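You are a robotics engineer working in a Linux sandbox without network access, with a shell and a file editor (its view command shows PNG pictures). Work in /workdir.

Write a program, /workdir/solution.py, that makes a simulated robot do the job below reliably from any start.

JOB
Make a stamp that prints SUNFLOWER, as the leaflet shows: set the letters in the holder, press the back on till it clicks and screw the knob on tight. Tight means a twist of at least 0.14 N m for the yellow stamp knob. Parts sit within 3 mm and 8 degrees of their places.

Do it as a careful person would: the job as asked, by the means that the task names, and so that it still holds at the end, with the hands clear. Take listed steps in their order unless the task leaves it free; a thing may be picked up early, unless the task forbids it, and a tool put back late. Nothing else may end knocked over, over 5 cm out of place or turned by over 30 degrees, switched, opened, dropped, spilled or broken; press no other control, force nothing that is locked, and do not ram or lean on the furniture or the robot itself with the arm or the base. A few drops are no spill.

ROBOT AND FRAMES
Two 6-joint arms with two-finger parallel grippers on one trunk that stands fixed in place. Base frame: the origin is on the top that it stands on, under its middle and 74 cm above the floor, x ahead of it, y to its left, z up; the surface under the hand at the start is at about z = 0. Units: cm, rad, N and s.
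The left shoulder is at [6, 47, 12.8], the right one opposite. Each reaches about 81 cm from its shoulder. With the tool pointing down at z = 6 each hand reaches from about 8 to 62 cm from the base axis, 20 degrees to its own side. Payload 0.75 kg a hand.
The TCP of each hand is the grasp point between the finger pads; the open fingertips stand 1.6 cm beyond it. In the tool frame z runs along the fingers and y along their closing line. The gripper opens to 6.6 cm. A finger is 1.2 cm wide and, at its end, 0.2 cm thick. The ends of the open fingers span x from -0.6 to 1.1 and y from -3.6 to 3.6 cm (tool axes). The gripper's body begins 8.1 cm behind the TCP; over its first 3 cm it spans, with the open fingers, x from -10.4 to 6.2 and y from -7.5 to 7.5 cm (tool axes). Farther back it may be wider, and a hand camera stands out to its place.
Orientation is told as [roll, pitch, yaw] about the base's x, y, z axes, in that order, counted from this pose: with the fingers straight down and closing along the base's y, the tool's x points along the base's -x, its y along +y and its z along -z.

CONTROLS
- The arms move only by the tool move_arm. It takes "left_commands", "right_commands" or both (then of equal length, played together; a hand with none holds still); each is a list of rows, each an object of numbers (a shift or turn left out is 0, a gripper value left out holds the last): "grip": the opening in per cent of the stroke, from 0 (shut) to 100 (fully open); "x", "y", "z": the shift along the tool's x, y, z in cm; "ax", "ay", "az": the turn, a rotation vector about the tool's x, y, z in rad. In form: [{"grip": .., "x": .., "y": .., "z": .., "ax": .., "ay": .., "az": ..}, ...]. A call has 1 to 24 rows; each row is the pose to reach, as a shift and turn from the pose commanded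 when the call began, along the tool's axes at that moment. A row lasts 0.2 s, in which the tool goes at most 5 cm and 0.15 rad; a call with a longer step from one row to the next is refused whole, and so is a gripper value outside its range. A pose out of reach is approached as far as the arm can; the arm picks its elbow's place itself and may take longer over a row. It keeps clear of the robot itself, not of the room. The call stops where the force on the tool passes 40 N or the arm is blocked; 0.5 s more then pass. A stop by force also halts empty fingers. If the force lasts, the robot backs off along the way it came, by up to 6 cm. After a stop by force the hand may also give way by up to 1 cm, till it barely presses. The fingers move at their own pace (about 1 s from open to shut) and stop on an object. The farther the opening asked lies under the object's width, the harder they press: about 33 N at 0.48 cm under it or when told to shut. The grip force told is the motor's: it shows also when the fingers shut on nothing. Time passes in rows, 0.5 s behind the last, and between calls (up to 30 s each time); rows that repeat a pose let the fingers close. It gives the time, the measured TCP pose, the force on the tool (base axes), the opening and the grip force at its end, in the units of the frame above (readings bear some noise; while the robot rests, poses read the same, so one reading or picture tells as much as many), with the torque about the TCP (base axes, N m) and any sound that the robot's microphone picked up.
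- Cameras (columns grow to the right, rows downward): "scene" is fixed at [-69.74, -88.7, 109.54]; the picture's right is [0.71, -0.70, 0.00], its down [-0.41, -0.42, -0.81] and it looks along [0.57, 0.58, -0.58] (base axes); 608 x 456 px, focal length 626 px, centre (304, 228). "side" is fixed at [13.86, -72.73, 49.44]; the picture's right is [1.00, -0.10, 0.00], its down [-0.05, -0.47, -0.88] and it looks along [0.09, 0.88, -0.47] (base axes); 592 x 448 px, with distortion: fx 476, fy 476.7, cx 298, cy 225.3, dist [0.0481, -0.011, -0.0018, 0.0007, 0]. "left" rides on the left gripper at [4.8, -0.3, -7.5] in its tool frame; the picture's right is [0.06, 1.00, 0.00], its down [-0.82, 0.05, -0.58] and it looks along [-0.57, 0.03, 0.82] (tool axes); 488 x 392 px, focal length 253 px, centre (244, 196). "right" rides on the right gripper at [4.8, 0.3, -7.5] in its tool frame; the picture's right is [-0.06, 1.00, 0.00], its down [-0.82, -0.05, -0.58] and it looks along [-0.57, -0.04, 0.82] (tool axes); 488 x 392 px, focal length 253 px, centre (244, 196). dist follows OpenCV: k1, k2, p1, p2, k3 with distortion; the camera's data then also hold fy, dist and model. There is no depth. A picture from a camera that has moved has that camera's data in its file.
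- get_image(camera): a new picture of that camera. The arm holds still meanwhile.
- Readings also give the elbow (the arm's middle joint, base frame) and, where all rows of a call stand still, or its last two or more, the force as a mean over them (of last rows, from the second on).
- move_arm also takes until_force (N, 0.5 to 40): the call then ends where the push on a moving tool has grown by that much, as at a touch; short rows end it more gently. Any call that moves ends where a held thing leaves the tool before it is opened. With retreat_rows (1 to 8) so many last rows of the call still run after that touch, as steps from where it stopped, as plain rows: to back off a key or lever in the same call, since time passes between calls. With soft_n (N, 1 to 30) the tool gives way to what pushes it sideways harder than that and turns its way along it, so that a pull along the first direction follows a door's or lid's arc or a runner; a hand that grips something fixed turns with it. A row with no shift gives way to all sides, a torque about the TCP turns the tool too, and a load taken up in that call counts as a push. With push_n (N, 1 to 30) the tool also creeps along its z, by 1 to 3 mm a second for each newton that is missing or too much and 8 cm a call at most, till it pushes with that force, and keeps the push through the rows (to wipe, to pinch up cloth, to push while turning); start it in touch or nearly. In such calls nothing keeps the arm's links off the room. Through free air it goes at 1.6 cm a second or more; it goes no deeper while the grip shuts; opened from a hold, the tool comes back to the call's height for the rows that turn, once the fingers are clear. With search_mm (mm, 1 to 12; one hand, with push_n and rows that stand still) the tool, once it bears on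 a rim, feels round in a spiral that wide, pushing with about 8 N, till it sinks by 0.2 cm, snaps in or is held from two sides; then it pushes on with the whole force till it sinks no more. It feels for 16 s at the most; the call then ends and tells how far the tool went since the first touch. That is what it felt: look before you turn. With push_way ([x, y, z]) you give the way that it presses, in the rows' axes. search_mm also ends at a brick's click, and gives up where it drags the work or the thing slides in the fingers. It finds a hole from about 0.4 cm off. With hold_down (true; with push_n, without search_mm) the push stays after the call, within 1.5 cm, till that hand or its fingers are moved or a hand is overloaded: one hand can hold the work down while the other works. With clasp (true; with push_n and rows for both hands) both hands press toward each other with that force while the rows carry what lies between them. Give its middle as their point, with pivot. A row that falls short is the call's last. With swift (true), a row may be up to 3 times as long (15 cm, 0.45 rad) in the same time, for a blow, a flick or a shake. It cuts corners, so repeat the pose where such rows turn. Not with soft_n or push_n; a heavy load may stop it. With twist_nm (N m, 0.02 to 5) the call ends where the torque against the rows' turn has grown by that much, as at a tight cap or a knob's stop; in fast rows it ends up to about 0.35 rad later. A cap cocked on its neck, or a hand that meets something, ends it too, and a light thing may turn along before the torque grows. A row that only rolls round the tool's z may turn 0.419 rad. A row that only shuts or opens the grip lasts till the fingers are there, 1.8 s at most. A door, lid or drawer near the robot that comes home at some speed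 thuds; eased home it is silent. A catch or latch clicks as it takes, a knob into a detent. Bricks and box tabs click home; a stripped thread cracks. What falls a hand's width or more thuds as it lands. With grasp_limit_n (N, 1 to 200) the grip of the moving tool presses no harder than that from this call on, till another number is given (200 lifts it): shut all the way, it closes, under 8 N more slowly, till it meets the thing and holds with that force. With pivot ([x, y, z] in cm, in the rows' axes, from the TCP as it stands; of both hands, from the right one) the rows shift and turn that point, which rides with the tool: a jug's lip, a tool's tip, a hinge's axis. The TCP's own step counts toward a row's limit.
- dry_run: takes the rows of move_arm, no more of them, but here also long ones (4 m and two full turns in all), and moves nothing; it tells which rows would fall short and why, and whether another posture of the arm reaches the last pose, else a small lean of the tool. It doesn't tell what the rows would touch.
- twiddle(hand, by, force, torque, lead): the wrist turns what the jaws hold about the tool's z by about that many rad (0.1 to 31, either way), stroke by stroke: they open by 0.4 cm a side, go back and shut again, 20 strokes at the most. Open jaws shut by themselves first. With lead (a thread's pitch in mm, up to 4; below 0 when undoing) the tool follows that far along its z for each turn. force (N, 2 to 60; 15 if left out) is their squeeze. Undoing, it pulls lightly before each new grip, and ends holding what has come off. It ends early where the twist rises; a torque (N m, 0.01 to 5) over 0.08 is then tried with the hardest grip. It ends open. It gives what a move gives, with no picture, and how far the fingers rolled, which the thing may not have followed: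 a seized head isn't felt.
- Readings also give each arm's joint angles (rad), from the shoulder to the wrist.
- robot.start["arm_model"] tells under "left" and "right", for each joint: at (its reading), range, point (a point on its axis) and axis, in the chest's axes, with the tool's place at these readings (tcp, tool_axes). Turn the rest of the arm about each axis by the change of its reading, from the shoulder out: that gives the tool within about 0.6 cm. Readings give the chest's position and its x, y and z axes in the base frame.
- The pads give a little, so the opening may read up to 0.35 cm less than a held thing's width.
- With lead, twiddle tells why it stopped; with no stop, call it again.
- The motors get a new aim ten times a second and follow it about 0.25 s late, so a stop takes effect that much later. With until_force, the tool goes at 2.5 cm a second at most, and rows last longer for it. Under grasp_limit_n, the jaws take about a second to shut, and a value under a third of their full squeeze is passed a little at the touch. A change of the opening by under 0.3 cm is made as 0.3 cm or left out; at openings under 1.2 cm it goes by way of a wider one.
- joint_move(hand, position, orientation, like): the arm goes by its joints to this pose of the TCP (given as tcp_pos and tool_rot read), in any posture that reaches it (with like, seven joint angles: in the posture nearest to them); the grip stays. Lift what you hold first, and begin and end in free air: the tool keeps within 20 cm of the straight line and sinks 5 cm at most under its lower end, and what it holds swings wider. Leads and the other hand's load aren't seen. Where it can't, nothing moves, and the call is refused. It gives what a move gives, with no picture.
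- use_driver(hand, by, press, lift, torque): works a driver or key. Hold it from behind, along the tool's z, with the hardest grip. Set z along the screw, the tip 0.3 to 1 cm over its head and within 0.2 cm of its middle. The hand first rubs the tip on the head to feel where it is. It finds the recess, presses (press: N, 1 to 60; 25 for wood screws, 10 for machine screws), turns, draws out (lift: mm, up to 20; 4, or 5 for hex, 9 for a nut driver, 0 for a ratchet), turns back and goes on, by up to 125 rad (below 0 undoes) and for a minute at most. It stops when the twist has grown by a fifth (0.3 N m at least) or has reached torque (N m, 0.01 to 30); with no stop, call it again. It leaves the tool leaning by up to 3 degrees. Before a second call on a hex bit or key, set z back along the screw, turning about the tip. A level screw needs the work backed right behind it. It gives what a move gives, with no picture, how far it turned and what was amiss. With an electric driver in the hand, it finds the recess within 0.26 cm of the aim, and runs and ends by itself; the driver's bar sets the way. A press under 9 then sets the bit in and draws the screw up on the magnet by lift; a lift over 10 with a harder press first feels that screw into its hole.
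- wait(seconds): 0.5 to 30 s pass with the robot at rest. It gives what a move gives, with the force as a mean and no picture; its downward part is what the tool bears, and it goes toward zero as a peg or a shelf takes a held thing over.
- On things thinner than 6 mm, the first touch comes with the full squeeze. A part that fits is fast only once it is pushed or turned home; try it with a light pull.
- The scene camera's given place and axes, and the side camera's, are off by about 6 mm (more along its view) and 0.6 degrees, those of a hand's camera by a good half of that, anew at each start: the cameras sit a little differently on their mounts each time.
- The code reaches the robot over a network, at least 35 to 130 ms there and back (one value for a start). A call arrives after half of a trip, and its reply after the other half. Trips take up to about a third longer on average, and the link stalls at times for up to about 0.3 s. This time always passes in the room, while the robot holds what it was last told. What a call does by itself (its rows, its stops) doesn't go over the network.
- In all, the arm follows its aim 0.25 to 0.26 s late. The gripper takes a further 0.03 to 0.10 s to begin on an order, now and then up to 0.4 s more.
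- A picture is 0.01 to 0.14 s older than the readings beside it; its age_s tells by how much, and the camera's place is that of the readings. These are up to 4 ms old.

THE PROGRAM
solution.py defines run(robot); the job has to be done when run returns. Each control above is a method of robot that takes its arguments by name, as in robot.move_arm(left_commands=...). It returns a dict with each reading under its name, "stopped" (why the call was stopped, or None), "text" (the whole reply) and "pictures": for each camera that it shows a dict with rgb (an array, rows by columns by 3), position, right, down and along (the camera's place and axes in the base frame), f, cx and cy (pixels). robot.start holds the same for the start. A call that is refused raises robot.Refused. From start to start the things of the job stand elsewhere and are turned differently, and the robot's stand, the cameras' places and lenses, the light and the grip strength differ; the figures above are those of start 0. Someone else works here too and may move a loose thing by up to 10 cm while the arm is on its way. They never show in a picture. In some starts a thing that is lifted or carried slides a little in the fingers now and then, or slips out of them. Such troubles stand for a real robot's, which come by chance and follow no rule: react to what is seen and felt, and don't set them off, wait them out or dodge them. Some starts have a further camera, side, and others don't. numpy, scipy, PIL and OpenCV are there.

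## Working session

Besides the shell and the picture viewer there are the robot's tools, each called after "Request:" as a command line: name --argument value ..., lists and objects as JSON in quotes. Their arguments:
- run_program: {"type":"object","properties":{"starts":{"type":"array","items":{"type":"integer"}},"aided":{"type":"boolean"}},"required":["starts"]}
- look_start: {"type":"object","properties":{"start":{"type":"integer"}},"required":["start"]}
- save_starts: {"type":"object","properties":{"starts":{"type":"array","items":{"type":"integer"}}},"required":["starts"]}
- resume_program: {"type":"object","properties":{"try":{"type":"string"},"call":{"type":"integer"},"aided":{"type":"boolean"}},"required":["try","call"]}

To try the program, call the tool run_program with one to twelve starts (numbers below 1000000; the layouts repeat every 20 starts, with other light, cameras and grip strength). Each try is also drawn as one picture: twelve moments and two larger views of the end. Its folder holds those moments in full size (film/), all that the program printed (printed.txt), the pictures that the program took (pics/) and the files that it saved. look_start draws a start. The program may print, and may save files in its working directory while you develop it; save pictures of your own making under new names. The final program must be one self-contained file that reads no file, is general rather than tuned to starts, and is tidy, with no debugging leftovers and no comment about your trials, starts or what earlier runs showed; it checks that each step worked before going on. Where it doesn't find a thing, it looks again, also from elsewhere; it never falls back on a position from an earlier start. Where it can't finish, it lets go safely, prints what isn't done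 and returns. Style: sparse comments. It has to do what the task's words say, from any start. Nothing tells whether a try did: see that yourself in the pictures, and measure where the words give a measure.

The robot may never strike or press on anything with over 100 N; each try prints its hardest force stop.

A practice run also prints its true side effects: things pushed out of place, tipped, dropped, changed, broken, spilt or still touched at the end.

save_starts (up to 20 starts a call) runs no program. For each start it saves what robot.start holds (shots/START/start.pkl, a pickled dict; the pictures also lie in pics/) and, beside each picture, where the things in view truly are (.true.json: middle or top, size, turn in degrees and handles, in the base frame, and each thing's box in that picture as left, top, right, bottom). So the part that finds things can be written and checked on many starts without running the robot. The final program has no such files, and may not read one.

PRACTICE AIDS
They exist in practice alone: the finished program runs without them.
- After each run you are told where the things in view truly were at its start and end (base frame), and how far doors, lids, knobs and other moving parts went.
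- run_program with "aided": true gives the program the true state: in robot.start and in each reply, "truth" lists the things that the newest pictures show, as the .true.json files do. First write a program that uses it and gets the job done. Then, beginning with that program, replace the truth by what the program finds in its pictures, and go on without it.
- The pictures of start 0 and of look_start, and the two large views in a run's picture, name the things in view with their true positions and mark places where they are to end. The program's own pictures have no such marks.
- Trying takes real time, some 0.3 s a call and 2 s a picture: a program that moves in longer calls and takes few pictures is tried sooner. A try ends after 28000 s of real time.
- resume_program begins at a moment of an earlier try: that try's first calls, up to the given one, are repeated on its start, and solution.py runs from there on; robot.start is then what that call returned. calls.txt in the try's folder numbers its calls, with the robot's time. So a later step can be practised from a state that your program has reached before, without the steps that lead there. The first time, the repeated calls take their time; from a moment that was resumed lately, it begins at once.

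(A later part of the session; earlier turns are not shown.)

```bash
cd /workdir; cat src/e_arm.py src/g_world.py
```

```text
# -------------------------------------------------------------------- arms

STROKE = 6.6
JOINT_STEP = np.array([0.07, 0.06, 0.09, 0.12, 0.12, 0.13])
JOINT_STIFFNESS = np.array([360, 360, 400, 140, 140, 140])


class Setback(Exception):
    """A step went wrong; another attempt may put it right."""


def fit_mount(view, width):
    """The camera's pose in the tool's frame, from the outlines of the fingers."""
    points, runs = [], []
    for s in FINGERS:
        for a, b in finger_outline(s):
            p = spread(a, b, 0.2) + (0, s * width / 2, 0)
            points.append(p)
            runs.append(p + 0.01 * (b - a))
    points, runs = np.vstack(points), np.vstack(runs)
    prior, info, hand = view.T, sigmas(0.35, 0.35), Thing(None, np.eye(4))
    uv = view.project(points)[0]
    across = unit(view.project(runs)[0] - uv)[:, ::-1] * [1, -1]
    across[view.cast(uv + 1.5 * across, fingers_at(np.eye(4), width))[1] >= 0] *= -1
    shifts = corners(np.arange(-12, 13) / 10, np.arange(-12, 13) / 10, np.arange(-6, 7) / 4)
    uv = view.project(points - shifts[:, None] @ prior[:3, :3].T)[0]
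    dark = cv2.GaussianBlur(view.suits[..., DARK] - 0.3 * view.rgb.mean(2) / 100, (0, 0), 1.5)
    score = (sample(dark, uv - 3 * across) - sample(dark, uv + 3 * across)).clip(-0.5, 0.5).sum(1)
    view.T = prior @ pose(shifts[np.argmax(score - 2 * (shifts ** 2).sum(1))])
    n = len(points)
    edges = Edges(points, across, np.tile((DARK, ANY), (n, 1)), np.ones(n), np.zeros(n, bool))
    for reach in (5, 3, 2, 2):
        marks = find_marks(view, hand, pick(edges, view.inside(view.project(points)[0], 6)), reach)
        for band in np.geomspace(1.5 * reach, 0.5 * reach, 5):
            residual, J, _ = misfit(view, hand, marks)
            w = trust(residual, marks, band)
            view.T = nudge(view.T, np.linalg.solve(J.T * w @ J + info, info @ gap(view.T, prior) - J.T @ (w * residual)))
    return view.T


class Arm:
    """One arm. Poses are true ones in the board's frame; the readings' errors are learnt from pictures."""

    def __init__(self, robot, side, base):
        self.robot, self.side = robot, side
        self.sign = 1 if side == 'left' else -1
        self.shoulder = pose((6, 47 * self.sign, 12.8))
        self.stand = base @ self.shoulder
        self.errors = np.zeros(9)
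        self.doubt = np.diag(np.r_[[0.025] * 3, [0.05] * 3, 1.5, 1.5, 0.3] ** 2)
        self.rest = np.zeros(6)
        self.drag = np.zeros((6, 2))
        self.drag_doubt = np.array([np.diag(v) ** 2.0 for v in ((1, 1), (8, 5), (4, 2), (1, 1), (2, 1), (1, 1))])
        self.read(robot.start)
        self.aim = self.shoulder @ forward(self.q)
        self.synced, self.clicked = False, False
        self.load, self.grip, self.grip_seen = None, None, False
        view = View(robot.start['pictures'][side])
        view.T = inv(self.aim) @ view.told
        self.mount = fit_mount(view, self.width)
        view.fingers = fingers_at(inv(self.mount), STROKE)
        self.lens, self.window = view, cv2.blur(cv2.erode(contours(view)[..., 3], np.ones((21, 21))), (9, 9))

    def read(self, reply):
        """Takes the joint readings, sharpened by the finer reading of the TCP."""
        s = -self.sign
        q = np.array(reply[self.side + '_joint angles'])[[0, 1, 3, 4, 5, 6]] * [s, 1, 1, s, 1, s]
        points, axes, T = chain(q)
        J = np.cross(axes, T[:3, 3] - points).T
        miss = reply[self.side + '_tcp_pos'] - self.shoulder[:3, 3] - T[:3, 3]
        self.q = q + J.T @ np.linalg.solve(J @ J.T + 25 ** 2 * np.eye(3), miss)
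        self.width, self.reply = reply[self.side + '_width'], reply

    def modelled(self, q, errors):
        return pose(errors[6:]) @ self.stand @ forward(q + errors[:6])

    def tool(self, q=None):
        return nudge(self.modelled(self.q if q is None else q, self.errors), self.rest)

    def solve(self, poses):
        """The readings at which the tool is at the poses, and how far these are inside the joints' ranges."""
        q = inverse(inv(self.stand) @ pose(-self.errors[6:]) @ poses @ inv(nudge(np.eye(4), self.rest)))
        q -= self.errors[:6]
        return q, self.slack(q)

    def slack(self, q):
        low, high = JOINT_RANGES[self.side]
        return (np.minimum(q - low, high - q) * [3, 1, 1, 1, 1, 1]).min(1)

    def joints(self, T):
        q, slack = self.solve(T[None])
        if slack[0] < -0.04:
            raise Setback('a pose is out of reach')
        return q[0]

    def learn(self, camera, predicted, J, covariance, for_good):
        if for_good:
            gain = self.doubt @ J.T @ np.linalg.inv(covariance)
            self.errors = self.errors + gain @ gap(predicted, camera)
            self.doubt = self.doubt - gain @ J @ self.doubt
        self.rest = gap(self.modelled(self.q, self.errors), camera @ inv(self.mount))

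    def expected_camera(self):
        """The camera's pose, its derivative by the errors and its covariance."""
        T = self.modelled(self.q, self.errors) @ self.mount
        J = np.array([gap(T, self.modelled(self.q, self.errors + 1e-5 * e) @ self.mount) for e in np.eye(9)]).T / 1e-5
        return T, J, J @ self.doubt @ J.T + np.linalg.inv(sigmas(0.12, 0.3))

    def lead(self, q, way):
        """The order that brings the joints to q against sag and friction, moving in the given directions."""
        far = norm(forward(q)[:2, 3]) - 45
        sag = np.array([0, 20 + 0.65 * far, 6.7, 0, -0.5, 0])
        friction = np.array([3.2, 20 + 0.33 * far, 7.5, 2.5, 3.3, 4])
        return q + (way * (friction + self.drag[:, 1]) - sag - self.drag[:, 0]) / 1000

    def learn_drag(self, before, q):
        for j in np.nonzero(abs(q - before) > 0.02)[0]:
            h, doubt = np.array([1, -np.sign(q[j] - before[j])]), self.drag_doubt[j]
            gain = doubt @ h / (h @ doubt @ h + 4)
            self.drag[j] += gain * np.clip(1000 * (self.q[j] - q[j]), -12, 12)
            doubt += 0.03 * np.eye(2) - np.outer(gain, h @ doubt)

    def play(self, poses, grip=None, **options):
        """One call through poses given as the robot reads them. Returns why it stopped, if it did."""
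        rows = [dict(zip(('x', 'y', 'z', 'ax', 'ay', 'az'), gap(self.aim, T).tolist())) for T in poses]
        if grip is not None:
            rows[0]['grip'] = float(np.clip(100 * grip / STROKE, 0, 100))
        try:
            self.read(self.robot.move_arm(**{self.side + '_commands': rows}, **options))
        except self.robot.Refused as refusal:
            raise Setback(f'a move was refused: {refusal}') from None
        text, measured = self.reply['text'], self.shoulder @ forward(self.q)
        self.clicked |= 'snap' in text or 'click' in text
        lag = gap(measured, poses[-1])
        short = 'out of reach' in text or norm(lag[:3]) > 5 or norm(lag[3:]) > 0.4
        halted = short or 'commanded pose is now' in text
        self.aim = measured if halted else poses[-1]
        self.synced &= not (halted or self.reply['stopped'])
        return self.reply['stopped'] or short and 'the arm fell short of a pose'

    def order(self, orders, grip=None):
        poses, last = [], self.aim
        for q in orders:
            T = self.shoulder @ forward(q)
            d = gap(last, T)
            n = int(max(norm(d[:3]) / 4.8, norm(d[3:]) / 0.145)) + 1
            poses += [nudge(last, d * (i + 1) / n) for i in range(n)]
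            last = T
        for i in range(0, len(poses), 24):
            if why := self.play(poses[i:i + 24], grip):
                raise Setback(why)

    def follow(self, path, grip=None, hold=0, extra=0):
        """Moves through joint readings, leading each joint by its friction."""
        orders, last = [], self.q
        for q in path:
            way = np.clip((q - last) / 0.0015, -1, 1)
            if not orders and len(path) > 1:
                orders.append(self.lead(last, way))
            orders.append(self.lead(q, way) + extra)
            last = np.where(abs(way) == 1, q, last)
        self.order(orders + orders[-1:] * hold, grip)

    def sync(self):
        """Rises a little by an absolute order, after which the commanded pose is known exactly."""
        aim = raised(self.shoulder @ forward(self.lead(self.q, 0)), 0.5)
        angles = Rotation.from_matrix(aim[:3, :3] @ DOWN).as_euler('xyz')
        with contextlib.suppress(self.robot.Refused):
            self.read(self.robot.joint_move(hand=self.side, position=aim[:3, 3].tolist(), orientation=angles.tolist()))
            self.aim, self.synced = aim, True

    def swing(self, path, grip=None):
        before = self.q if len(path) < 5 else path[-5]
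        self.follow(path, grip)
        self.learn_drag(before, path[-1])

    def line(self, *goals, step=1.5, hold=0):
        start, path = self.tool(), []
        for T in goals:
            d = gap(start, T)
            n = int(max(norm(d[:3]) / step, norm(d[3:]) / 0.1)) + 1
            path += [self.joints(nudge(start, d * t)) for t in eased(n)]
            start = T
        self.follow(path, hold=hold)

    def settle(self, T, across=0.06, upward=0.15, tries=4):
        q, extra = self.joints(T), np.zeros(6)
        for _ in range(tries):
            miss = T[:3, 3] - self.tool()[:3, 3]
            if norm(miss[:2]) < across and abs(miss[2]) < upward:
                break
            wanted = q - self.q
            self.follow([q], extra=extra * (extra * wanted > 0))
            extra = np.clip(0.6 * (q - self.q), -0.005, 0.005) * (wanted * (q - self.q) > 0) * [0, 1, 1, 0, 0, 0]
            self.drag[0, 0] += np.clip(500 * (self.q[0] - q[0]), -2, 2)

    def shut(self, force=200):
        self.play([self.aim], 0, grasp_limit_n=force)

    def open(self, width):
        for _ in range(3):
            self.play([self.aim], width)
            if self.width > width - 0.3:
                return
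        raise Setback('the fingers do not open')

    def wrench(self):
        return np.r_[self.reply[self.side + '_ft_force'], self.reply[self.side + '_ft_torque']]

    def bear(self, force):
        """Changes the order so that the tool presses straight down with about that force."""
        points, axes, T = chain(self.q)
        J = np.c_[np.cross(axes, T[:3, 3] - points) / 100, axes]
        excess = J @ (self.wrench() - np.r_[force * EZ, 0 * EZ])
        ordered = inverse((inv(self.shoulder) @ self.aim)[None])[0]
        self.order([ordered + np.clip(excess / JOINT_STIFFNESS, -0.02, 0.02)] * 3)

    def roll(self, angle, sink=0, step=0.4, **options):
        n = int(abs(angle) / step) + 1
        return self.play([nudge(self.aim, np.r_[0, 0, sink, 0, 0, angle] * (i + 1) / n) for i in range(n)], **options)


def eased(n):
    """Fractions of a way in about n steps, the first and last ones shorter."""
    steps = np.r_[0.5, np.ones(n - 1), 0.5, 0.25] if n > 1 else np.array([2.0, 1.0])
    return np.cumsum(steps) / steps.sum()


# --------------------------------------------------------------- the world

NEAR = 26


def centred(grip, shape):
    """The pose in the tool's frame nearest to grip at which both pads lie flat on the shape."""
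    closing = grip[1, :3]
    k = abs(closing).argmax()
    normal = unit(closing * (1, 1, 0)) if shape is KNOB and k < 2 else np.sign(closing[k]) * np.eye(3)[k]
    grip = pose(EZ) @ spin(np.cross(grip[:3, :3] @ normal, EY)) @ pose(-EZ) @ grip
    return pose(-apply(grip, BACK_THICKNESS / 2 * EZ if shape is BACK else shape.middle) * EY) @ grip


class World:
    """What the hand cameras have shown of the table."""

    def __init__(self, robot):
        self.robot, self.rng = robot, np.random.default_rng(0)
        self.base = inv(find_board(robot.start['pictures']))
        self.arms = [Arm(robot, side, self.base) for side in ('left', 'right')]
        self.board, self.holder = Thing(BOARD, np.eye(4)), Thing(HOLDER, HOLDER_HOME)
        self.leaflet = Thing(LEAFLET, np.eye(4))
        self.parts, self.hints, self.fallen = [], [], None
        self.cells = corners(np.arange(-33, 22, 3), np.arange(-48, 49, 3), [2])
        self.unseen = 1.0 * (abs(self.cells[:, :2] - (-4.5, 0)) < (19, 38)).all(1)
        for arm in self.arms:
            self.look(arm, robot.start['pictures'][arm.side])

    def things(self):
        return [self.board, self.holder] + self.parts

    def furniture(self, arm):
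        shift = pose(arm.errors[6:])
        return [self.leaflet, Thing(TRUNK, shift @ self.base), Thing(SHOULDER, shift @ arm.stand)]

    def ceiling(self):
        """The height above which a hand and its load pass over everything, also a fallen part not seen since."""
        standing = [t for t in self.things() if all(t is not arm.load for arm in self.arms)]
        return max(t.heights().max() for t in standing) + (4 if self.fallen else 1.3)

    def lose(self, part):
        """Forgets a part, and marks the table around it for another search."""
        self.parts.remove(part)
        self.unseen += 3 * np.exp(-0.5 * (norm((self.cells - part.middle())[:, :2], axis=1) / 7) ** 2)

    def look(self, arm, picture=None):
        view = View(picture or self.robot.get_image(camera=arm.side)['pictures'][arm.side])
        view.fingers = fingers_at(inv(arm.mount), arm.width)
        if self.locate(arm, view):
            self.discover(view)
            for part in self.parts:
                if part.shape is PEG and not part.fitted:
                    read_peg(view, part, self.things())
                    if part is not arm.load:
                        orient_peg(part)
            uv, depth = view.project(self.cells)
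            clear = view.cast(uv, self.things())[0] > depth - 1
            self.unseen *= 1 - sight(arm, view.T[None], self.cells, EZ, 34)[0] * np.where(clear, 0.95, 0.5)
        return view

    def locate(self, arm, view):
        """Fits the camera, then each known part, then all together. Returns whether the picture made sense."""
        expected, J, covariance = arm.expected_camera()
        camera = (view, expected, np.linalg.inv(covariance))
        fixed = [(view, t, self.things()) for t in (self.board, self.holder)]
        vague = np.trace(covariance[:3, :3])
        for widen in (1, 4, 16):
            view.T = expected
            if vague > 0.3 or widen > 1:
                view.T = search_pose(view, self.board, covariance * widen, self.rng)
            self.carry(arm, view)
            reaches = (8, 5, 3, 2) if vague * widen > 0.1 else (4, 2.5)
            share, count = align([(view, expected, camera[2] / widen)], fixed, reaches)[1][0]
            if share > 0.35 or count < 40 * share:
                break
        else:
            view.T = expected
            self.carry(arm, view)
            return False
        self.carry(arm, view)
        holder = self.holder.T
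        movers = [camera, (self.holder, HOLDER_HOME, sigmas((0.05, 0.05, 0.01), (0.1, 0.4, 0.3)))]
        movers += filter(None, [self.track(view, part) for part in list(self.parts) if part is not arm.load])
        H, shares = align(movers, [(view, t, self.things()) for t in [self.board] + [m[0] for m in movers[1:]]], (2, 1.5))
        doubts = np.linalg.inv(H)
        for i, (part, _, _) in enumerate(movers[2:], 2):
            part.doubt = doubts[6 * i:6 * i + 6, 6 * i:6 * i + 6]
            self.land(view, part)
        if shares[1, 1] < 25:
            self.holder.T = holder
        arm.learn(view.T, expected, J, covariance, shares[0, 1] > 60)
        if arm.load:
            self.track_load(arm, view)
        return True

    def land(self, view, part):
        """Slides a part in a free pose along the line of sight, out of what bears it or down onto it."""
        if not part.resting:
            points, ray = apply(part.T, part.shape.vertices), unit(part.middle() - view.T[:3, 3])
            apart = min(part.distance(t) for t in self.things() if t is not part)
            drop = min((points[:, 2] - ground(points)).min(), apart - np.clip(apart, -0.15, 0))
            part.T = pose(ray * np.clip(drop / max(-ray[2], 0.5), -0.5, 0.5)) @ part.T

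    def carry(self, arm, view):
        if arm.load:
            arm.load.T = view.T @ inv(arm.mount) @ arm.grip

    def refit(self, view, part, doubt, astray):
        """Fits a part near its pose or, failing that, farther astray. Returns the share found and the prior used."""
        def shake(poses, scale):
            return poses @ nudges(self.rng.multivariate_normal(np.zeros(6), astray * scale ** 2, len(poses)))

        start, results = part.T, []
        for prior in (doubt, doubt + astray):
            if results:
                part.T = hunt(view, part.shape, shake(np.tile(start, (1500, 1, 1)), 1), shake, (0.4, 0.2, 0.1))
            mover = (part, part.T, np.linalg.inv(prior))
            share, count = align([mover], [(view, part, self.things())], (3, 2, 1.5))[1][0]
            results.append((share * min(count / 8, 1) - 0.1 * len(results), part.T, mover))
            if results[-1][0] > 0.7:
                break
        share, part.T, mover = max(results, key=lambda result: result[0])
        return share, mover

    def track(self, view, part):
        uv, depth = view.project(part.middle())
        if not view.inside(uv, -part.shape.radius * view.f / max(depth, 1)):
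            return None
        expected = len(visible_edges(view, part, self.things(), 3.0).points)
        if expected < 14:
            return None
        before = part.T
        drift = part.drift(0.02 if part.fitted else 0.1)
        share, mover = self.refit(view, part, part.doubt + drift, 16 * drift + 4 * part.doubt)
        distance = norm(part.middle() - view.T[:3, 3])
        if not part.fitted and (self.contrast(view, part) < -0.5 or self.lacks_stud(view, part)):
            share = 0
        if share > 0.5 and (distance < 17 and expected >= 50 or self.pinned(view, part)):
            part.nearest = min(part.nearest, distance)
            return mover
        part.T = before
        if expected >= 25 and (share < 0.2 and self.contrast(view, part) < -0.4 if part.fitted else share < 0.4):
            self.lose(part)
        return None

    def pinned(self, view, part):
        """Whether the picture by itself tells where the part is."""
        edges = visible_edges(view, part, self.things(), 3.0)
        marks = find_marks(view, part, edges, 1.5)
        residual, _, J = misfit(view, part, marks)
        loose = part.drift(2) + part.doubt
        doubt = np.linalg.inv(J.T * trust(residual, marks, 1.5) @ J / PIXEL_SIGMA ** 2 + np.linalg.inv(loose))
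        return np.trace(doubt[:3, :3]) < 0.3 ** 2

    def track_load(self, arm, view):
        part = arm.load
        arm.grip = centred(arm.grip, part.shape)
        self.carry(arm, view)
        A = adjoint(inv(arm.grip) @ pose(EZ))
        doubt, astray = (A @ np.linalg.inv(sigmas((shift, 0.02, shift), (0.5, angle, 0.5))) @ A.T
                         for shift, angle in ((0.12, 2), (0.5, 15)))
        share, _ = self.refit(view, part, doubt, astray)
        arm.grip_seen = share > 0.45
        if arm.grip_seen:
            arm.grip = arm.mount @ inv(view.T) @ part.T
        self.carry(arm, view)

    def chart(self, view):
        """Per pixel: the stuff that it should show, and whether an unknown part may show there."""
        u, v = np.meshgrid(*(np.arange(1, n, 3) for n in view.size))
        _, which, stuff, _ = view.cast(np.c_[u.ravel(), v.ravel()], self.things() + [self.leaflet])
        stuff, free = (cv2.resize(np.uint8(a).reshape(u.shape), view.size.tolist(), interpolation=cv2.INTER_NEAREST)
                       for a in (stuff, (which == 0) | (which == 1) & (stuff != ANY)))
        for back in (part for part in self.parts if part.shape is BACK):
            uv, depth = view.project(apply(back.T, 1.7 * EZ))
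            cv2.circle(stuff, uv.astype(int).tolist(), int(0.6 * view.f / max(depth, 5)), YELLOW, -1)
        return stuff, morph(free & (stuff != YELLOW), cv2.MORPH_ERODE, 3)

    def discover(self, view):
        known, tries = list(self.parts), Counter()
        for uv, shape, anchor, stances in seeds(view, *self.chart(view), self.rng):
            around = uv + 1.5 * corners((-1, 0, 1), (-1, 0, 1), [0])[:, :2]
            twins = [part for part in self.parts if part.shape is shape and shape is not PEG]
            if ((view.cast(around, [part for part in self.parts if part not in known])[1] >= 0).any()
                    or any(arm.load in twins for arm in self.arms)
                    or shape is BACK and (tries[anchor] >= 2 or self.holder.shape is STAMP)):
                continue
            tries[anchor] += 1
            part = self.identify(view, shape, uv, anchor, stances)
            if part and all(np.diff(rate(view, shape, np.array([twin.T, part.T]))) > 2 for twin in twins):
                self.parts = [p for p in self.parts if p not in twins] + [part]
                if self.fallen is shape:
                    self.fallen = None

    def identify(self, view, shape, uv, anchor, stances):
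        """The part that explains a seed, if one does. Likelier stances are favoured."""
        found = []
        for rank, stance in enumerate(stances):
            T = guess_pose(view, shape, uv, anchor, stance, self.rng)
            if T is None or norm(self.cells[:, :2] - T[:2, 3], axis=1).min() > 3:
                continue
            part = Thing(shape, T, stance is not None and shape is not BACK)
            if shape is PEG and part.distance(self.holder) < 0.1:
                part.resting = False
            prior = (part, T, np.linalg.inv(part.drift(0.5)))
            H, [(share, count)] = align([prior], [(view, part, self.things())], (3, 2, 1.5))
            part.doubt, part.nearest = np.linalg.inv(H), norm(part.middle() - view.T[:3, 3])
            score = rate(view, shape, part.T[None])[0] + count / 25
            self.land(view, part)
            apart = min(part.distance(t) for t in self.things())
            fits = (share > 0.65 and count >= 14 and score > 13 and apart > -0.3
                    and (self.contrast(view, part) > -0.35 if part.resting else apart < 0.5 and self.plausible(view, part)))
            found.append((fits, score + 10 * share - 2.5 * min(rank, 2), part))
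            if fits and share > 0.8 and part.resting:
                break
        fits, merit, part = max(found, key=lambda entry: entry[:2], default=(False, 0, None))
        if not fits and merit > 10 and all(norm(part.middle() - p) > 3 for _, _, p in self.hints):
            self.hints.append((merit, shape, part.middle()))
        return part if fits else None

    def plausible(self, view, part):
        """A part in a free pose has to be near, above the ground, and suit the colours better than what is behind."""
        points = apply(part.T, part.shape.vertices)
        near = part.nearest < NEAR and view.inside(view.project(part.middle())[0])
        return ((points[:, 2] > ground(points) - 0.3).all() and (near or part.shape is BACK and part.T[2, 2] > 0.85)
                and self.contrast(view, part, 0.5) > 0.1 and not self.lacks_stud(view, part))

    def lacks_stud(self, view, part):
        """Whether a back's stud should show in the picture and does not."""
        if part.shape is not BACK:
            return False
        uv, depth = view.project(apply(part.T, spread(BACK_THICKNESS * EZ, STUD_TOP * EZ, 0.1)))
        _, which, stuff, _ = view.cast(uv, [part] + [t for t in self.things() if t is not part] + view.hand())
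        due = (which == 0) & (stuff == YELLOW) & view.inside(uv, 12) & (depth > 1) & (depth < NEAR - 3)
        if due.sum() < 4:
            return False
        near_brass = morph(morph(view.brass, cv2.MORPH_OPEN, 2), cv2.MORPH_DILATE, 2 * int(0.4 * view.f / depth.mean()) + 1)
        return not sample(np.uint8(near_brass), uv[due]).any()

    def contrast(self, view, part, on_wood=0):
        """How much better the colours suit the part than what is behind it."""
        points = apply(part.T, part.shape.vertices)
        uv = view.project(self.rng.dirichlet(np.full(len(points), 0.1), 200) @ points)[0]
        others = [t for t in self.things() if t is not part] + view.hand()
        (_, which, stuff, _), behind = view.cast(uv, [part] + others), view.cast(uv, others)[2]
        suits, rows = view.suit(uv), np.nonzero((which == 0) & view.inside(uv))[0]
        gain = suits[rows, stuff[rows]] - np.where(behind[rows] == WOOD, on_wood, suits[rows, behind[rows]])
        return gain.sum() / max(len(rows), 50)


def sight(arm, cameras, points, normals, near):
    """How well the arm's camera, at each of its poses, would show each point; near is the distance wanted."""
    lens = arm.lens
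    rays = points - cameras[:, None, :3, 3]
    c = rays @ cameras[:, :3, :3]
    uv = (c[..., :2] / np.maximum(c[..., 2:], 0.1) * lens.f + lens.centre).clip(-9, 999)
    facing = -(unit(rays) * normals).sum(2)
    return sample(arm.window, uv) * ramp(norm(rays, axis=2), near + 4, near - 6) * ramp(facing, 0.2, 0.7)
```

```bash
cd /workdir; cat src/h_plan.py
```

```text
# ---------------------------------------------------------------- planning

LIFT = 7.0
QUARTERS = np.arange(4) * np.pi / 2
TWELFTHS = np.arange(12) * np.pi / 6
Grasp = namedtuple('Grasp', 'T span held width cost final')


def make_grasp(shape, T, cost, final=False):
    """A grip with the tool near T in the shape's frame: the tool's pose and the shape's width between the pads,
    both before and after the fingers shut. With a final grip the part can be fitted."""
    body = np.vstack([shape.points * scale for k in (1, 0.7, 0.4, 0.1) for scale in ((k, 1, 1), (1, k, 1))])

    def extent(tool):
        x, y, z = apply(inv(tool), body).T
        y = y[(z < 1.7) & (abs(x - 0.3) < 1.4 - 0.3 * z)]
        return (y.min(), y.max()) if len(y) else (0, 0)

    held = inv(centred(inv(T), shape))
    return Grasp(T @ pose(np.mean(extent(T)) * EY), np.ptp(extent(T)), held, np.ptp(extent(held)), cost, final)


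def usual_grasps():
    def at(z, yaw, tilt, depth, aside=-0.3):
        return tool_at(z * EZ, yaw, tilt * DEG) @ pose((aside, 0, depth - 1.6))

    tilts, across = range(-135, 136, 15), QUARTERS[1::2]
    pegs = [(at(3.35 if abs(tilt) < 60 else 3, yaw, tilt, depth), 0.5 - depth, yaw in across and -30 <= tilt <= 15)
            for yaw, tilt, depth in itertools.product(QUARTERS, tilts, (0.5, 0.25, 0))]
    pegs += [(flat(0, 0, PEG_LENGTH / 2, yaw) @ spin(np.pi / 2 * EX) @ at(0, flip, 0, 0.45), 2)
             for yaw, flip in itertools.product(QUARTERS, (0, np.pi))]
    backs = [(pose(y * EY) @ at(0.3, yaw, tilt, depth), abs(y) + 20 * depth ** 2, y == 0 and abs(tilt) < 20)
             for yaw, tilt, depth, y in itertools.product(across, range(-30, 31, 15), (0, -0.15, -0.35), (0, -2, 2))]
    backs += [(pose((0, y, BACK_THICKNESS / 2)) @ spin((side + askew) * DEG * EY) @ at(0, yaw, tilt, 0), abs(askew) / 8)
              for side, askew, yaw, tilt, y in itertools.product((-90, 90), (0, -25, 25), across, (-30, -15, 0), (-3, 3))]
    knobs = [(at(2.4, yaw, tilt, depth, 0), 1.1 - depth, tilt == 0)
             for yaw, tilt, depth in itertools.product(TWELFTHS, tilts, (1.1, 0.6))]
    return {shape: [make_grasp(shape, *row) for row in rows]
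            for shape, rows in ((PEG, pegs), (BACK, backs), (KNOB, knobs))}


GRASPS = usual_grasps()
HAND_POINTS = np.vstack([f.vertices + (0, s * 1.5, 0) for s, f in FINGERS.items()] + [PALM.vertices])


def spare_grasps(world, part):
    """Grips that are shifted and askew at random, and have room where a hemmed-in part lies."""
    rng, found = world.rng, []
    usual = [g for g in GRASPS[part.shape] if (part.T @ g.T)[2, 2] < -0.5]
    chances = np.array([g.width for g in usual]) ** 2
    slide = {PEG: -1.7 * EZ, BACK: rng.choice((-4, 4)) * EY, KNOB: 0 * EZ}[part.shape]
    for i in rng.choice(len(usual), 3000, p=chances / chances.sum()) if usual else ():
        askew = (rng.normal(size=3) * (12, 15, 12)).clip(-25, 25) * DEG
        T = pose(slide * rng.random()) @ usual[i].T @ pose(EZ, turn(askew)) @ pose(rng.uniform(-0.25, 0.25, 3) - EZ)
        grasp = make_grasp(part.shape, T, 1 + 5 * norm(askew[::2]))
        tool = part.T @ grasp.T
        if abs(grasp.width - usual[i].width) < 0.1 and any(
                np.isfinite(strain(arm, tool[None])[0]) and clearance(world, arm, tool, grasp.span + 0.7, part) > 0.1
                for arm in world.arms):
            found.append(grasp)
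            if len(found) == 40:
                break
    return found


def approach(tool):
    """The poses by which the hand comes to a grip from straight above: a slanting hand goes along its pads last."""
    closing = tool[:3, 1]
    return [pose(2.2 * unit(EZ - closing[2] * closing)) @ tool] * int(abs(closing[2]) > 0.2) + [tool]


def strain(arm, tools, exact=False):
    """How awkward the tool poses are for the arm; infinite where it cannot reach them and lift from them."""
    q, slack = arm.solve(tools)
    slack = np.minimum(slack, arm.solve(raised(tools, LIFT))[1])
    pitch = np.arcsin(tools[:, 2, 0].clip(-1, 1))
    cost = ((pitch + 10 * DEG) / (30 * DEG)) ** 2 + 8 * tools[:, 2, 1] ** 2 + 12 * np.maximum(0.3 - slack, 0)
    stretch = 30 * np.maximum(1.05 - q[:, 2], 0) * exact
    return np.where(slack > 0.06, cost + stretch + 0.1 * abs(q[:, 5]), np.inf)


def clearance(world, arm, tool, width, part):
    """The room left around the hand, beyond the margins that its body needs."""
    others = [t for t in world.things() if t is not part]
    fingers = [finger for T in approach(tool) for finger in fingers_at(T, width)]
    palms = [Thing(PALM, T) for T in approach(tool)]
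    return min(min(finger.distance(t) for finger in fingers for t in others),
               min(palm.distance(t) for palm in palms for t in others) - 0.6,
               min(body.distance(t) for body in fingers + palms for t in world.furniture(arm)) - 1.2)


def room(world, part, T):
    """How far the part, put down at T, would be from all else."""
    others = [Thing(FITTINGS, np.eye(4)), world.leaflet] + [t for t in world.things()[1:] if t is not part]
    return min(Thing(part.shape, T).distance(t) for t in others)


def stances(part):
    """How a part may be put down from where it is. An overturned back is let go so that it tips flat."""
    if part.T[2, 2] > 0.85:
        return [np.eye(4)]
    lying = ([spin(roll * DEG * EY) for roll in (-45, 45)] if part.shape is BACK
             else [spin(np.pi / 2 * EY) @ spin(roll * EZ) for roll in QUARTERS])
    return [np.eye(4), max(lying, key=lambda T: T[2, :3] @ part.T[2, :3])]


def stopovers(world, part, ways, around=(0, 0)):
    """Free poses on the mat at which a part may be put down, turned in one of the ways."""
    poses = []
    for _ in range(1000):
        x, y = np.clip(around + world.rng.normal(size=2) * (7, 10), (-13, -33), (11, 33))
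        for way in ways:
            T = spin(world.rng.uniform(0, 2 * np.pi) * EZ) @ way
            foot = np.r_[apply(T, part.shape.middle)[:2], apply(T, part.shape.vertices)[:, 2].min()]
            T = pose((x, y, MAT_TOP) - foot) @ T
            if room(world, part, T) > 2.5:
                poses.append(T)
        if len(poses) >= 200:
            break
    return poses


def plan(world, part, targets):
    """The first leg of the cheapest way to a target: the arm, the grasp, and a stopover or the target's index."""
    grasps = GRASPS[part.shape]
    found = cheapest(world, part, grasps, [], targets)
    if not found or found[0] > 6:
        stops = stopovers(world, part, stances(part))
        found = (cheapest(world, part, grasps, stops, targets) or found
                 or cheapest(world, part, grasps + spare_grasps(world, part), stops, targets))
    return found and found[1:]


def cheapest(world, part, grasps, stops, targets):
    poses = np.array([part.T] + stops + targets)
    first = 1 + len(stops)
    tools = poses[:, None] @ np.array([g.held for g in grasps])
    tools[0] = part.T @ np.array([g.T for g in grasps])
    low = tools[..., 2, :3] @ HAND_POINTS.T + tools[..., 2, 3:]
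    usable = (tools[..., 2, 2] < -0.45) & (low.min(2) > ground(tools[..., :3, 3]) - 0.3)
    usable[first:] &= [g.final for g in grasps]
    cost = np.full(usable.shape + (2,), np.inf)
    for a, arm in enumerate(world.arms):
        cost[usable, a] = strain(arm, tools[usable], np.nonzero(usable)[0] >= first)
    cost[:first] += np.array([g.cost for g in grasps])[:, None]
    cost[1:first] += 3 * (poses[1:first, 2, 2] < 0.9)[:, None, None]
    checked = set()
    for _ in range(400):
        # Per number of legs left: the cost of arriving anywhere with each grasp and arm, and of going on from there.
        arrivals, left = [], np.where(np.arange(len(poses)) < first, np.inf, 0)
        for _ in range(4 if stops else 1):
            arrivals.append(cost + left[:, None, None])
            left = np.minimum(left, (cost + arrivals[-1].min(0)).min((1, 2)) + 3)
        if np.isinf(left[0]):
            return None
        at, legs = 0, []
        while at < first:
            arrival = arrivals.pop()
            g, a = np.unravel_index((cost[at] + arrival.min(0)).argmin(), cost.shape[1:])
            legs.append((at, arrival[:, g, a].argmin(), g, a))
            at = legs[-1][1]
        fresh = {(p, g, a) for *ends, g, a in legs for p in ends} - checked
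        if not fresh:
            _, to, g, a = legs[0]
            return left[0], world.arms[a], grasps[g], poses[to] if to < first else None, to - first
        checked |= fresh
        for p, g, a in fresh:
            free = clearance(world, world.arms[a], tools[p, g], (grasps[g].width if p else grasps[g].span) + 0.7, part)
            cost[p, g, a] += 6 * max(0.3 - free, 0) if free > 0.08 else np.inf
    return None


def route(world, arm, goal):
    """Joint readings from here to the goal, bowed upward or outward as far as it takes to pass clear."""
    held = [(arm.load.shape, arm.grip)] if arm.load else []
    bodies = [(f.shape, f.T) for f in fingers_at(np.eye(4), arm.width)] + [(PALM, np.eye(4))] + held
    points = np.vstack([apply(T, shape.vertices) for shape, T in bodies])
    floor = min(world.ceiling(), *(apply(arm.tool(q), points)[:, 2].min() for q in (arm.q, goal))) - 0.3
    middle = (arm.q + goal) / 2
    inward = unit(np.array([-5, 25 * arm.sign, 0]) - arm.tool(middle)[:3, 3] * (1, 1, 0))
    for up, aside in sorted(itertools.product((0, 2, 5, 9, 14), (0, 5, 10, 18)), key=sum):
        q, slack = arm.solve((pose(up * EZ + aside * inward) @ arm.tool(middle))[None])
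        bow = wrap(q[0] - middle) if up or aside else np.zeros(6)
        t = eased(int(np.max((abs(goal - arm.q) + 2.5 * abs(bow)) / JOINT_STEP)) + 1)[:, None]
        path = arm.q + (goal - arm.q) * t + 4 * t * (1 - t) * bow
        tools = [arm.tool(q) for q in path]
        if (arm.slack(path).min() > 0 or not (up or aside)) \
                and min(apply(T, points)[:, 2].min() for T in tools) > floor \
                and all(Thing(shape, tool @ T).distance(t) > 1 for tool in tools[1:-2:2] for shape, T in bodies
                        for t in world.furniture(arm)):
            return list(path)
    return None


def viewpoints(world, points, normals, weights, near):
    """Arms and joint readings from which the points show well, best first, with what they would gain."""
    rng, n, found = world.rng, 1500, []
    for arm in world.arms:
        tools = (turns(rng.uniform(-np.pi, np.pi, (n, 1)) * EZ) @ pose(R=DOWN)
                 @ turns((rng.normal(size=(n, 3)) * (10, 18, 0)).clip(-40, 40) * DEG))
        rays = unit(np.c_[rng.uniform(-0.5, 0.5, n), rng.uniform(-0.6, 0, n), np.ones(n)])
        seen = apply(arm.mount, rays * near * rng.uniform(0.6, 0.95, (n, 1)))
        aims = points[rng.choice(len(points), n, p=weights / weights.sum())]
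        tools[:, :3, 3] = aims - np.einsum('nij,nj->ni', tools[:, :3, :3], seen)
        q, slack = arm.solve(tools)
        good = (slack > 0.1) & ((tools[:, 2, :3] @ HAND_POINTS.T).min(1) + tools[:, 2, 3] > world.ceiling() + 0.5)
        gain = sight(arm, tools[good] @ arm.mount, points, normals, near) @ weights
        rows = (abs(q[good] - arm.q) / JOINT_STEP).max(1)
        found += [(g / (1 + r / 60), g, arm, T) for g, r, T in zip(gain, rows, tools[good])]
    for _, gain, arm, T in sorted(found, key=lambda entry: -entry[0])[:200]:
        if clearance(world, arm, T, STROKE, None) > 1:
            yield gain, arm, T
```

```bash
cd /workdir; cat src/i_job.py
```

```text
# ----------------------------------------------------------------- the job

SLOT_DEPTH = RIM_Z - NECK_LENGTH - SEATED_Z
ROLL_END = 2.8
TIGHT = 0.33
KNOB_HOLD = inv(tool_at(2.9 * EZ, 0))


class Job:
    def __init__(self, robot):
        self.world = World(robot)
        self.tight = False

    # Moving and looking

    def travel(self, arm, T, grip=None):
        for other in self.world.arms:
            if other is not arm:
                self.park(other)
        self.swing(arm, T, grip)

    def swing(self, arm, T, grip=None):
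        if not arm.synced:
            arm.sync()
        goal = arm.joints(T)
        path = route(self.world, arm, goal)
        if path is None:
            path = route(self.world, arm, arm.joints(self.world.base @ tool_at((34, 28 * arm.sign, 24), 0)))
            if path is not None:
                arm.swing(path)
                path = route(self.world, arm, goal)
        if path is None:
            raise Setback('no clear way for the arm')
        arm.swing(path, grip)

    def park(self, arm):
        T = self.world.base @ tool_at((34, 50 * arm.sign, 26), 0)
        if norm(arm.tool()[:3, 3] - T[:3, 3]) > 6:
            self.swing(arm, T)

    def above(self, arm, T):
        """T, raised till the hand and its load are over everything."""
        T = T if arm.load else approach(T)[0]
        return raised(T, max(self.world.ceiling() - self.lowest(arm, T), 0))

    def lowest(self, arm, T):
        points = HAND_POINTS if not arm.load else np.r_[HAND_POINTS, apply(arm.grip, arm.load.shape.vertices)]
        return apply(T, points)[:, 2].min()

    def rise(self, arm):
        T = arm.tool()
        if self.lowest(arm, T) < self.world.ceiling() - 0.2:
            arm.line(*[] if arm.load else approach(T)[:-1], self.above(arm, T))

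    def view(self, points, normals, weights, near, least):
        """Takes the most telling picture of the points, unless it would gain less than least."""
        for gain, arm, T in itertools.islice(viewpoints(self.world, points, normals, weights, near), 1):
            if gain >= least:
                self.travel(arm, T, STROKE)
                self.world.look(arm)
                return True
        return False

    def scan(self, least):
        world = self.world
        return self.view(world.cells, EZ, world.unseen + 1e-6, 34, least)

    def inspect(self, part):
        part.inspections += 1
        points = apply(part.T, [part.shape.middle, (0, 0, part.shape.vertices[:, 2].max())])
        self.view(points, np.array([EZ, part.T[:3, 2]]), np.array([1.0, 2.0]), 20, 0)

    def find(self, shape, letter=None):
        """The part, seen well enough to go for it. Looks closer, then farther afield, till it is."""
        world = self.world
        for _ in range(30):
            parts = [p for p in world.parts if p.shape is shape and not p.fitted]
            if letter:
                parts = sorted((p for p in parts if p.lead(letter) > -SURE), key=lambda p: -p.lead(letter))
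            for part in parts:
                plain = part.resting and part.T[2, 2] > 0.9
                known = not letter or part.reads(letter) or not plain and part.lead(letter) > SURE
                if known and (plain or part.nearest < 22):
                    return part
            unclear = [p for p in parts if p.inspections < 3]
            hints = sorted((h for h in world.hints if h[1] is shape), key=lambda h: -h[0])
            if unclear:
                self.inspect(unclear[0])
            elif self.scan(8):
                continue
            elif hints:
                point = hints[0][2]
                if all(norm(p.middle() - point) > 2 for p in world.parts):
                    self.view(point[None], EZ, np.ones(1), 20, 0)
                world.hints = [h for h in world.hints if norm(h[2] - point) > 3]
            elif not self.scan(2):
                world.unseen += 0.6
                for part in world.parts:
                    part.inspections = 0
        raise Setback('it was not found')

    # Picking up and putting down

    def pick(self, arm, part, grasp, letter):
        world = self.world

        def recheck(planned):
            world.look(arm)
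            change = gap(planned, part.T @ grasp.T)
            if part not in world.parts or norm(change[:3]) > 1.5 or norm(change[3:]) > 0.3:
                raise Setback('it is not where it was seen')
            if letter and part.lead(letter) < SURE:
                raise Setback('from close by the peg reads otherwise')
            return part.T @ grasp.T

        T = part.T @ grasp.T
        opening = grasp.span + next((more for more in (1.4, 1.0)
                                     if clearance(world, arm, T, grasp.span + more, part) > 0.25), 0.7)
        arm.synced = False
        self.travel(arm, self.above(arm, T), opening)
        T = recheck(T)
        if clearance(world, arm, T, opening, part) < 0.03:
            raise Setback('there is no room for the fingers')
        astray = norm((arm.tool() - self.above(arm, T))[:2, 3]) > 0.25
        arm.line(*[self.above(arm, T)] * int(astray), *approach(raised(T, 0.1)), step=1)
        T = recheck(T)
        if norm((arm.tool() - T)[:3, 3]) > 0.7:
            world.lose(part)
            raise Setback('the fingers did not get round it')
        arm.settle(T, 0.08, 0.12, 3)
        arm.shut()
        if not grasp.width - 0.45 < arm.width < grasp.span + 0.15:
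            arm.open(opening)
            world.lose(part)
            raise Setback('the grip missed it')
        arm.load, arm.grip = part, centred(inv(arm.tool()) @ part.T, part.shape)
        self.rise(arm)
        self.watch(arm)

    def watch(self, arm):
        """Looks at the load and what lies under it."""
        self.world.look(arm)
        if arm.width < 0.8:
            raise Setback('it slipped out')

    def release(self, arm, T, slide=0):
        arm.open(min(arm.width + 0.9, STROKE))
        arm.load.expect(T, slide)
        arm.load = None
        self.rise(arm)
        self.world.look(arm)

    def letting_go(self, arm, T):
        """The tool's pose for putting the load down at T, and the room around the hand there."""
        tool, opening = T @ inv(arm.grip), arm.width + 0.9
        tool = raised(tool, max(MAT_TOP + 0.1 - min(f.heights().min() for f in fingers_at(tool, opening)), 0))
        return tool, clearance(self.world, arm, tool, opening, arm.load)

    def put_down(self, arm, T):
        self.travel(arm, self.above(arm, T @ inv(arm.grip)))
        self.watch(arm)
        tool, free = self.letting_go(arm, T)
        if room(self.world, arm.load, T) < 0.8 or free < 0:
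            raise Setback('the place to put it down is not free')
        arm.line(raised(tool, 0.6), step=1.2)
        self.watch(arm)
        arm.line(raised(self.letting_go(arm, T)[0], -0.08), step=0.25, hold=1)
        self.release(arm, T)

    def recover(self):
        """Leaves both hands empty and clear of the table, and looks for what has fallen."""
        world = self.world
        for arm in world.arms:
            part = arm.load
            if part:
                arm.shut()
                part.T = arm.tool() @ arm.grip
                if arm.width < 0.8:
                    world.lose(part)
                    arm.load, world.fallen = None, part.shape
            self.rise(arm)
            if arm.load:
                self.watch(arm)
                self.put_down(arm, self.nearest_stop(arm))
            elif part:
                self.view(corners((-3, 0, 3), (-3, 0, 3), [3]) + part.middle() * (1, 1, 0), EZ, np.ones(9), 22, 0)

    def nearest_stop(self, arm):
        """A place for the load: a proper one if the hand can get there, else one for it as it is held."""
        part, here = arm.load, arm.tool()
        for ways in (stances(part), [pose(R=part.T[:3, :3])]):
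            stops = np.array(stopovers(self.world, part, ways, here[:2, 3]))
            tools = stops @ inv(arm.grip)
            cost = strain(arm, tools) + norm(tools[:, :3, 3] - here[:3, 3], axis=1) / 10 + 3 * (stops[:, 2, 2] < 0.9)
            for i in np.argsort(cost)[:np.isfinite(cost).sum()]:
                tool, free = self.letting_go(arm, stops[i])
                if free > 0.05 and tool[2, 3] - tools[i, 2, 3] < 1:
                    return stops[i]
        raise Setback('there is no place to put it down')

    def fetch(self, shape, letter, targets):
        """Gets the part into a hand that can fit it, by stopovers if need be. Returns the arm and the target."""
        for _ in range(5):
            part = self.find(shape, letter)
            leg = plan(self.world, part, [self.world.holder.T @ T for T in targets])
            if not leg:
                self.inspect(part)
                raise Setback('no way was found to grip and place it')
            arm, grasp, stop, index = leg
            self.pick(arm, part, grasp, letter)
            if stop is None:
                return arm, targets[index]
            self.put_down(arm, stop)
        raise Setback('it cannot be brought within reach')

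    # Fitting

    def lower(self, arm, target, height, across):
        """Brings the load to that height over its target (a function of nothing) and squarely above it."""
        def tool():
            return raised(target(), height) @ inv(arm.grip)

        astray = norm((arm.tool() - tool())[:2, 3]) > 0.15
        arm.line(*[raised(tool(), arm.tool()[2, 3] - tool()[2, 3])] * int(astray), tool(), step=0.8)
        self.watch(arm)
        if not arm.grip_seen or abs(self.height(arm, target) - height - 0.3) > 1:
            raise Setback('it has shifted in the fingers')
        arm.settle(tool(), across, 0.15)

    def height(self, arm, target):
        return (arm.tool() @ arm.grip - target())[2, 3]

    def hover(self, arm, target):
        self.travel(arm, self.above(arm, target() @ inv(arm.grip)))
        self.watch(arm)
        if clearance(self.world, arm, raised(target(), 0.4) @ inv(arm.grip), arm.width + 0.7, arm.load) < 0:
            raise Setback('there is no room for the fingers')

    def feel_in(self, arm, target, rim, depth):
        """Dips the load past the height of a rim, at points on a spiral till it goes in. Returns whether it did."""
        first = self.world.rng.uniform(0, 2 * np.pi)
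        for k in range(8):
            radius, angle = 0.05 * np.sqrt(k), first + GOLDEN_ANGLE * k
            T = pose((radius * np.cos(angle), radius * np.sin(angle), rim)) @ target() @ inv(arm.grip)
            arm.line(raised(T, 0.3), step=0.35)
            arm.settle(raised(T, 0.3), 0.05, 0.2)
            arm.line(raised(T, -depth), step=0.25, hold=1)
            if self.height(arm, target) < rim - depth / 2:
                return True
        return False

    def target(self, place):
        return lambda: self.world.holder.T @ place

    def rests_at(self, part, place):
        miss = gap(self.world.holder.T @ place, part.T)
        return part in self.world.parts and norm(miss[:2]) < 0.3 and abs(miss[2]) < 0.3 and norm(miss[3:]) < 8 * DEG

    def unset_slots(self):
        taken = [p.T[1, 3] for p in self.world.parts if p.fitted]
        return [slot for slot, y in enumerate(SLOT_Y) if all(abs(y - other) > 0.5 for other in taken)]

    def set_letter(self, slot):
        letter = WORD[slot]
        places = [flat(0, SLOT_Y[slot], SEATED_Z, yaw) for yaw in (0, np.pi)[:1 + (letter in HALF_TURN_ALIKE)]]
        arm, place = self.fetch(PEG, letter, places)
        peg = arm.load
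        if not peg.reads(letter):
            raise Setback('it is not sure which way round the peg is')
        self.insert_peg(arm, self.target(place))
        if not (self.rests_at(peg, place) and peg.reads(letter)):
            raise Setback('it is not down in its slot')
        peg.expect(self.world.holder.T @ place)
        peg.fitted = True

    def insert_peg(self, arm, target):
        self.hover(arm, target)
        self.lower(arm, target, PEG_LENGTH + 0.3, 0.15)
        for _ in range(3):
            self.lower(arm, target, SLOT_DEPTH + 1.2, 0.08)
            if self.feel_in(arm, target, SLOT_DEPTH, 0.55):
                arm.line(raised(target(), 0.3) @ inv(arm.grip), step=0.3)
                return self.release(arm, target(), 0.25)
        raise Setback('it does not go in')

    def press_back(self):
        world = self.world
        arm, place = self.fetch(BACK, None, [flat(0, 0, POST_Z, yaw) for yaw in (0, np.pi)])
        target, arm.clicked = self.target(place), False
        self.hover(arm, target)
        if self.unset_slots():
            raise Setback('a letter has left its slot')
        try:
            for _ in range(3):
                self.lower(arm, target, PIN_Z - POST_Z + 0.35, 0.1)
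                if self.feel_in(arm, target, PIN_Z - POST_Z, 0.9):
                    self.press(arm)
                if arm.clicked:
                    return
            raise Setback('it does not click home')
        finally:
            if arm.clicked:
                world.holder.shape = STAMP
                world.parts = [p for p in world.parts if not p.fitted and p is not arm.load]
                self.release(arm, target())

    def press(self, arm):
        for force in (8, 14, 19, 23, 27, 30, 32):
            if not arm.clicked:
                arm.bear(force)
        arm.bear(10)
        arm.bear(0)

    def knob_height(self, knob):
        """How far the knob, which has to be on the stud, still stands above the back; None where it is not."""
        D = inv(self.world.holder.T) @ knob.T
        height = D[2, 3] - STUD_FOOT
        if knob in self.world.parts and norm(D[:2, 3]) < 0.45 and D[2, 2] > 0.97 and -0.5 < height < 1.2:
            return np.clip(height, 0, 0.75)
        return None

    def wound_back(self, arm, hold):
        """The knob's place on the back at which the wrist has its whole stroke before it."""
        tool = self.world.holder.T @ pose(STUD_FOOT * EZ) @ inv(hold)
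        return flat(0, 0, STUD_FOOT, arm.solve(tool[None])[0][0, 5] + ROLL_END)

    def start_knob(self):
        arm, _ = self.fetch(KNOB, None, [flat(0, 0, STUD_FOOT, yaw) for yaw in TWELFTHS])
        knob, target = arm.load, self.target(self.wound_back(arm, arm.grip))
        self.hover(arm, target)
        self.lower(arm, target, STUD_TOP - BACK_THICKNESS + 0.35, 0.04)
        for height in np.arange(0.75, 0.1, -0.15):
            arm.line(raised(target(), height) @ inv(arm.grip), hold=1)
            if self.height(arm, target) > height + 0.15:
                break
        try:
            self.stroke(arm)
        finally:
            self.release(arm, raised(target(), 0.55), 0.2)
        return knob

    def screw_knob(self):
        world = self.world
        knob = self.find(KNOB)
        if self.knob_height(knob) is None:
            knob = self.start_knob()
        arm = min(world.arms, key=lambda a: norm(a.tool()[:3, 3] - knob.middle()))
        target = self.target(self.wound_back(arm, KNOB_HOLD))

        def tool():
            height = self.knob_height(knob)
            if height is None:
                raise Setback('it is not on the stud')
            knob.expect(raised(target(), height), 0.15)
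            return knob.T @ inv(KNOB_HOLD)

        self.travel(arm, self.above(arm, tool()), KNOB_WIDTH + 1.2)
        world.look(arm)
        arm.line(self.above(arm, tool()), tool(), step=0.8)
        stiff = False
        for _ in range(14):
            world.look(arm)
            arm.settle(tool(), 0.08, 0.2)
            try:
                if stiff and self.tighten(arm):
                    break
                stiff = self.stroke(arm)
            finally:
                arm.open(KNOB_WIDTH + 1.2)
            arm.settle(raised(arm.tool(), (tool() - arm.tool())[2, 3]), 0.3, 0.3, 2)
            arm.roll(-ROLL_END - arm.q[5])
        else:
            raise Setback('it does not get tight')
        self.rise(arm)
        world.look(arm)
        height = self.knob_height(knob)
        if height is None or height > 0.35:
            raise Setback('it has not come down on the back')
        self.tight = True

    def stroke(self, arm):
        """Turns the knob with a light grip. Returns whether it became stiff."""
        arm.shut(15)
        return bool(arm.roll(ROLL_END - arm.q[5], 0.08, 0.25, twist_nm=0.09))

    def tighten(self, arm):
        arm.shut()
        for _ in range(40):
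            arm.roll(0.015 if arm.wrench()[5] > 0.1 else 0.04)
            if arm.wrench()[5] > TIGHT:
                return True
        return False

    # The whole job

    def open_steps(self):
        """What can be done next, by what is lacking till it is."""
        if self.world.holder.shape is STAMP:
            return {} if self.tight else {'the knob is not tight': self.screw_knob}
        letters = {f'the letter {WORD[slot]} is not set': functools.partial(self.set_letter, slot)
                   for slot in self.unset_slots()}
        return letters or {'the back is not on': self.press_back}

    def make(self):
        failures = Counter()
        while steps := self.open_steps():
            lack = min(steps, key=lambda step: failures[step] // 3)
            if failures[lack] >= 12:
                print('Not done:', ', '.join(steps) + '; the steps after that were left out.')
                return
            try:
                self.recover()
                steps[lack]()
            except Setback as why:
                print(f'Setback while {lack}: {why}')
                failures[lack] += 1

    def withdraw(self):
        for _ in range(4):
            with contextlib.suppress(Setback):
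                self.recover()
                for arm in self.world.arms:
                    self.park(arm)
                return
        print('Not done: the hands could not be drawn back.')


def run(robot):
    job = Job(robot)
    try:
        job.make()
    finally:
        job.withdraw()
```

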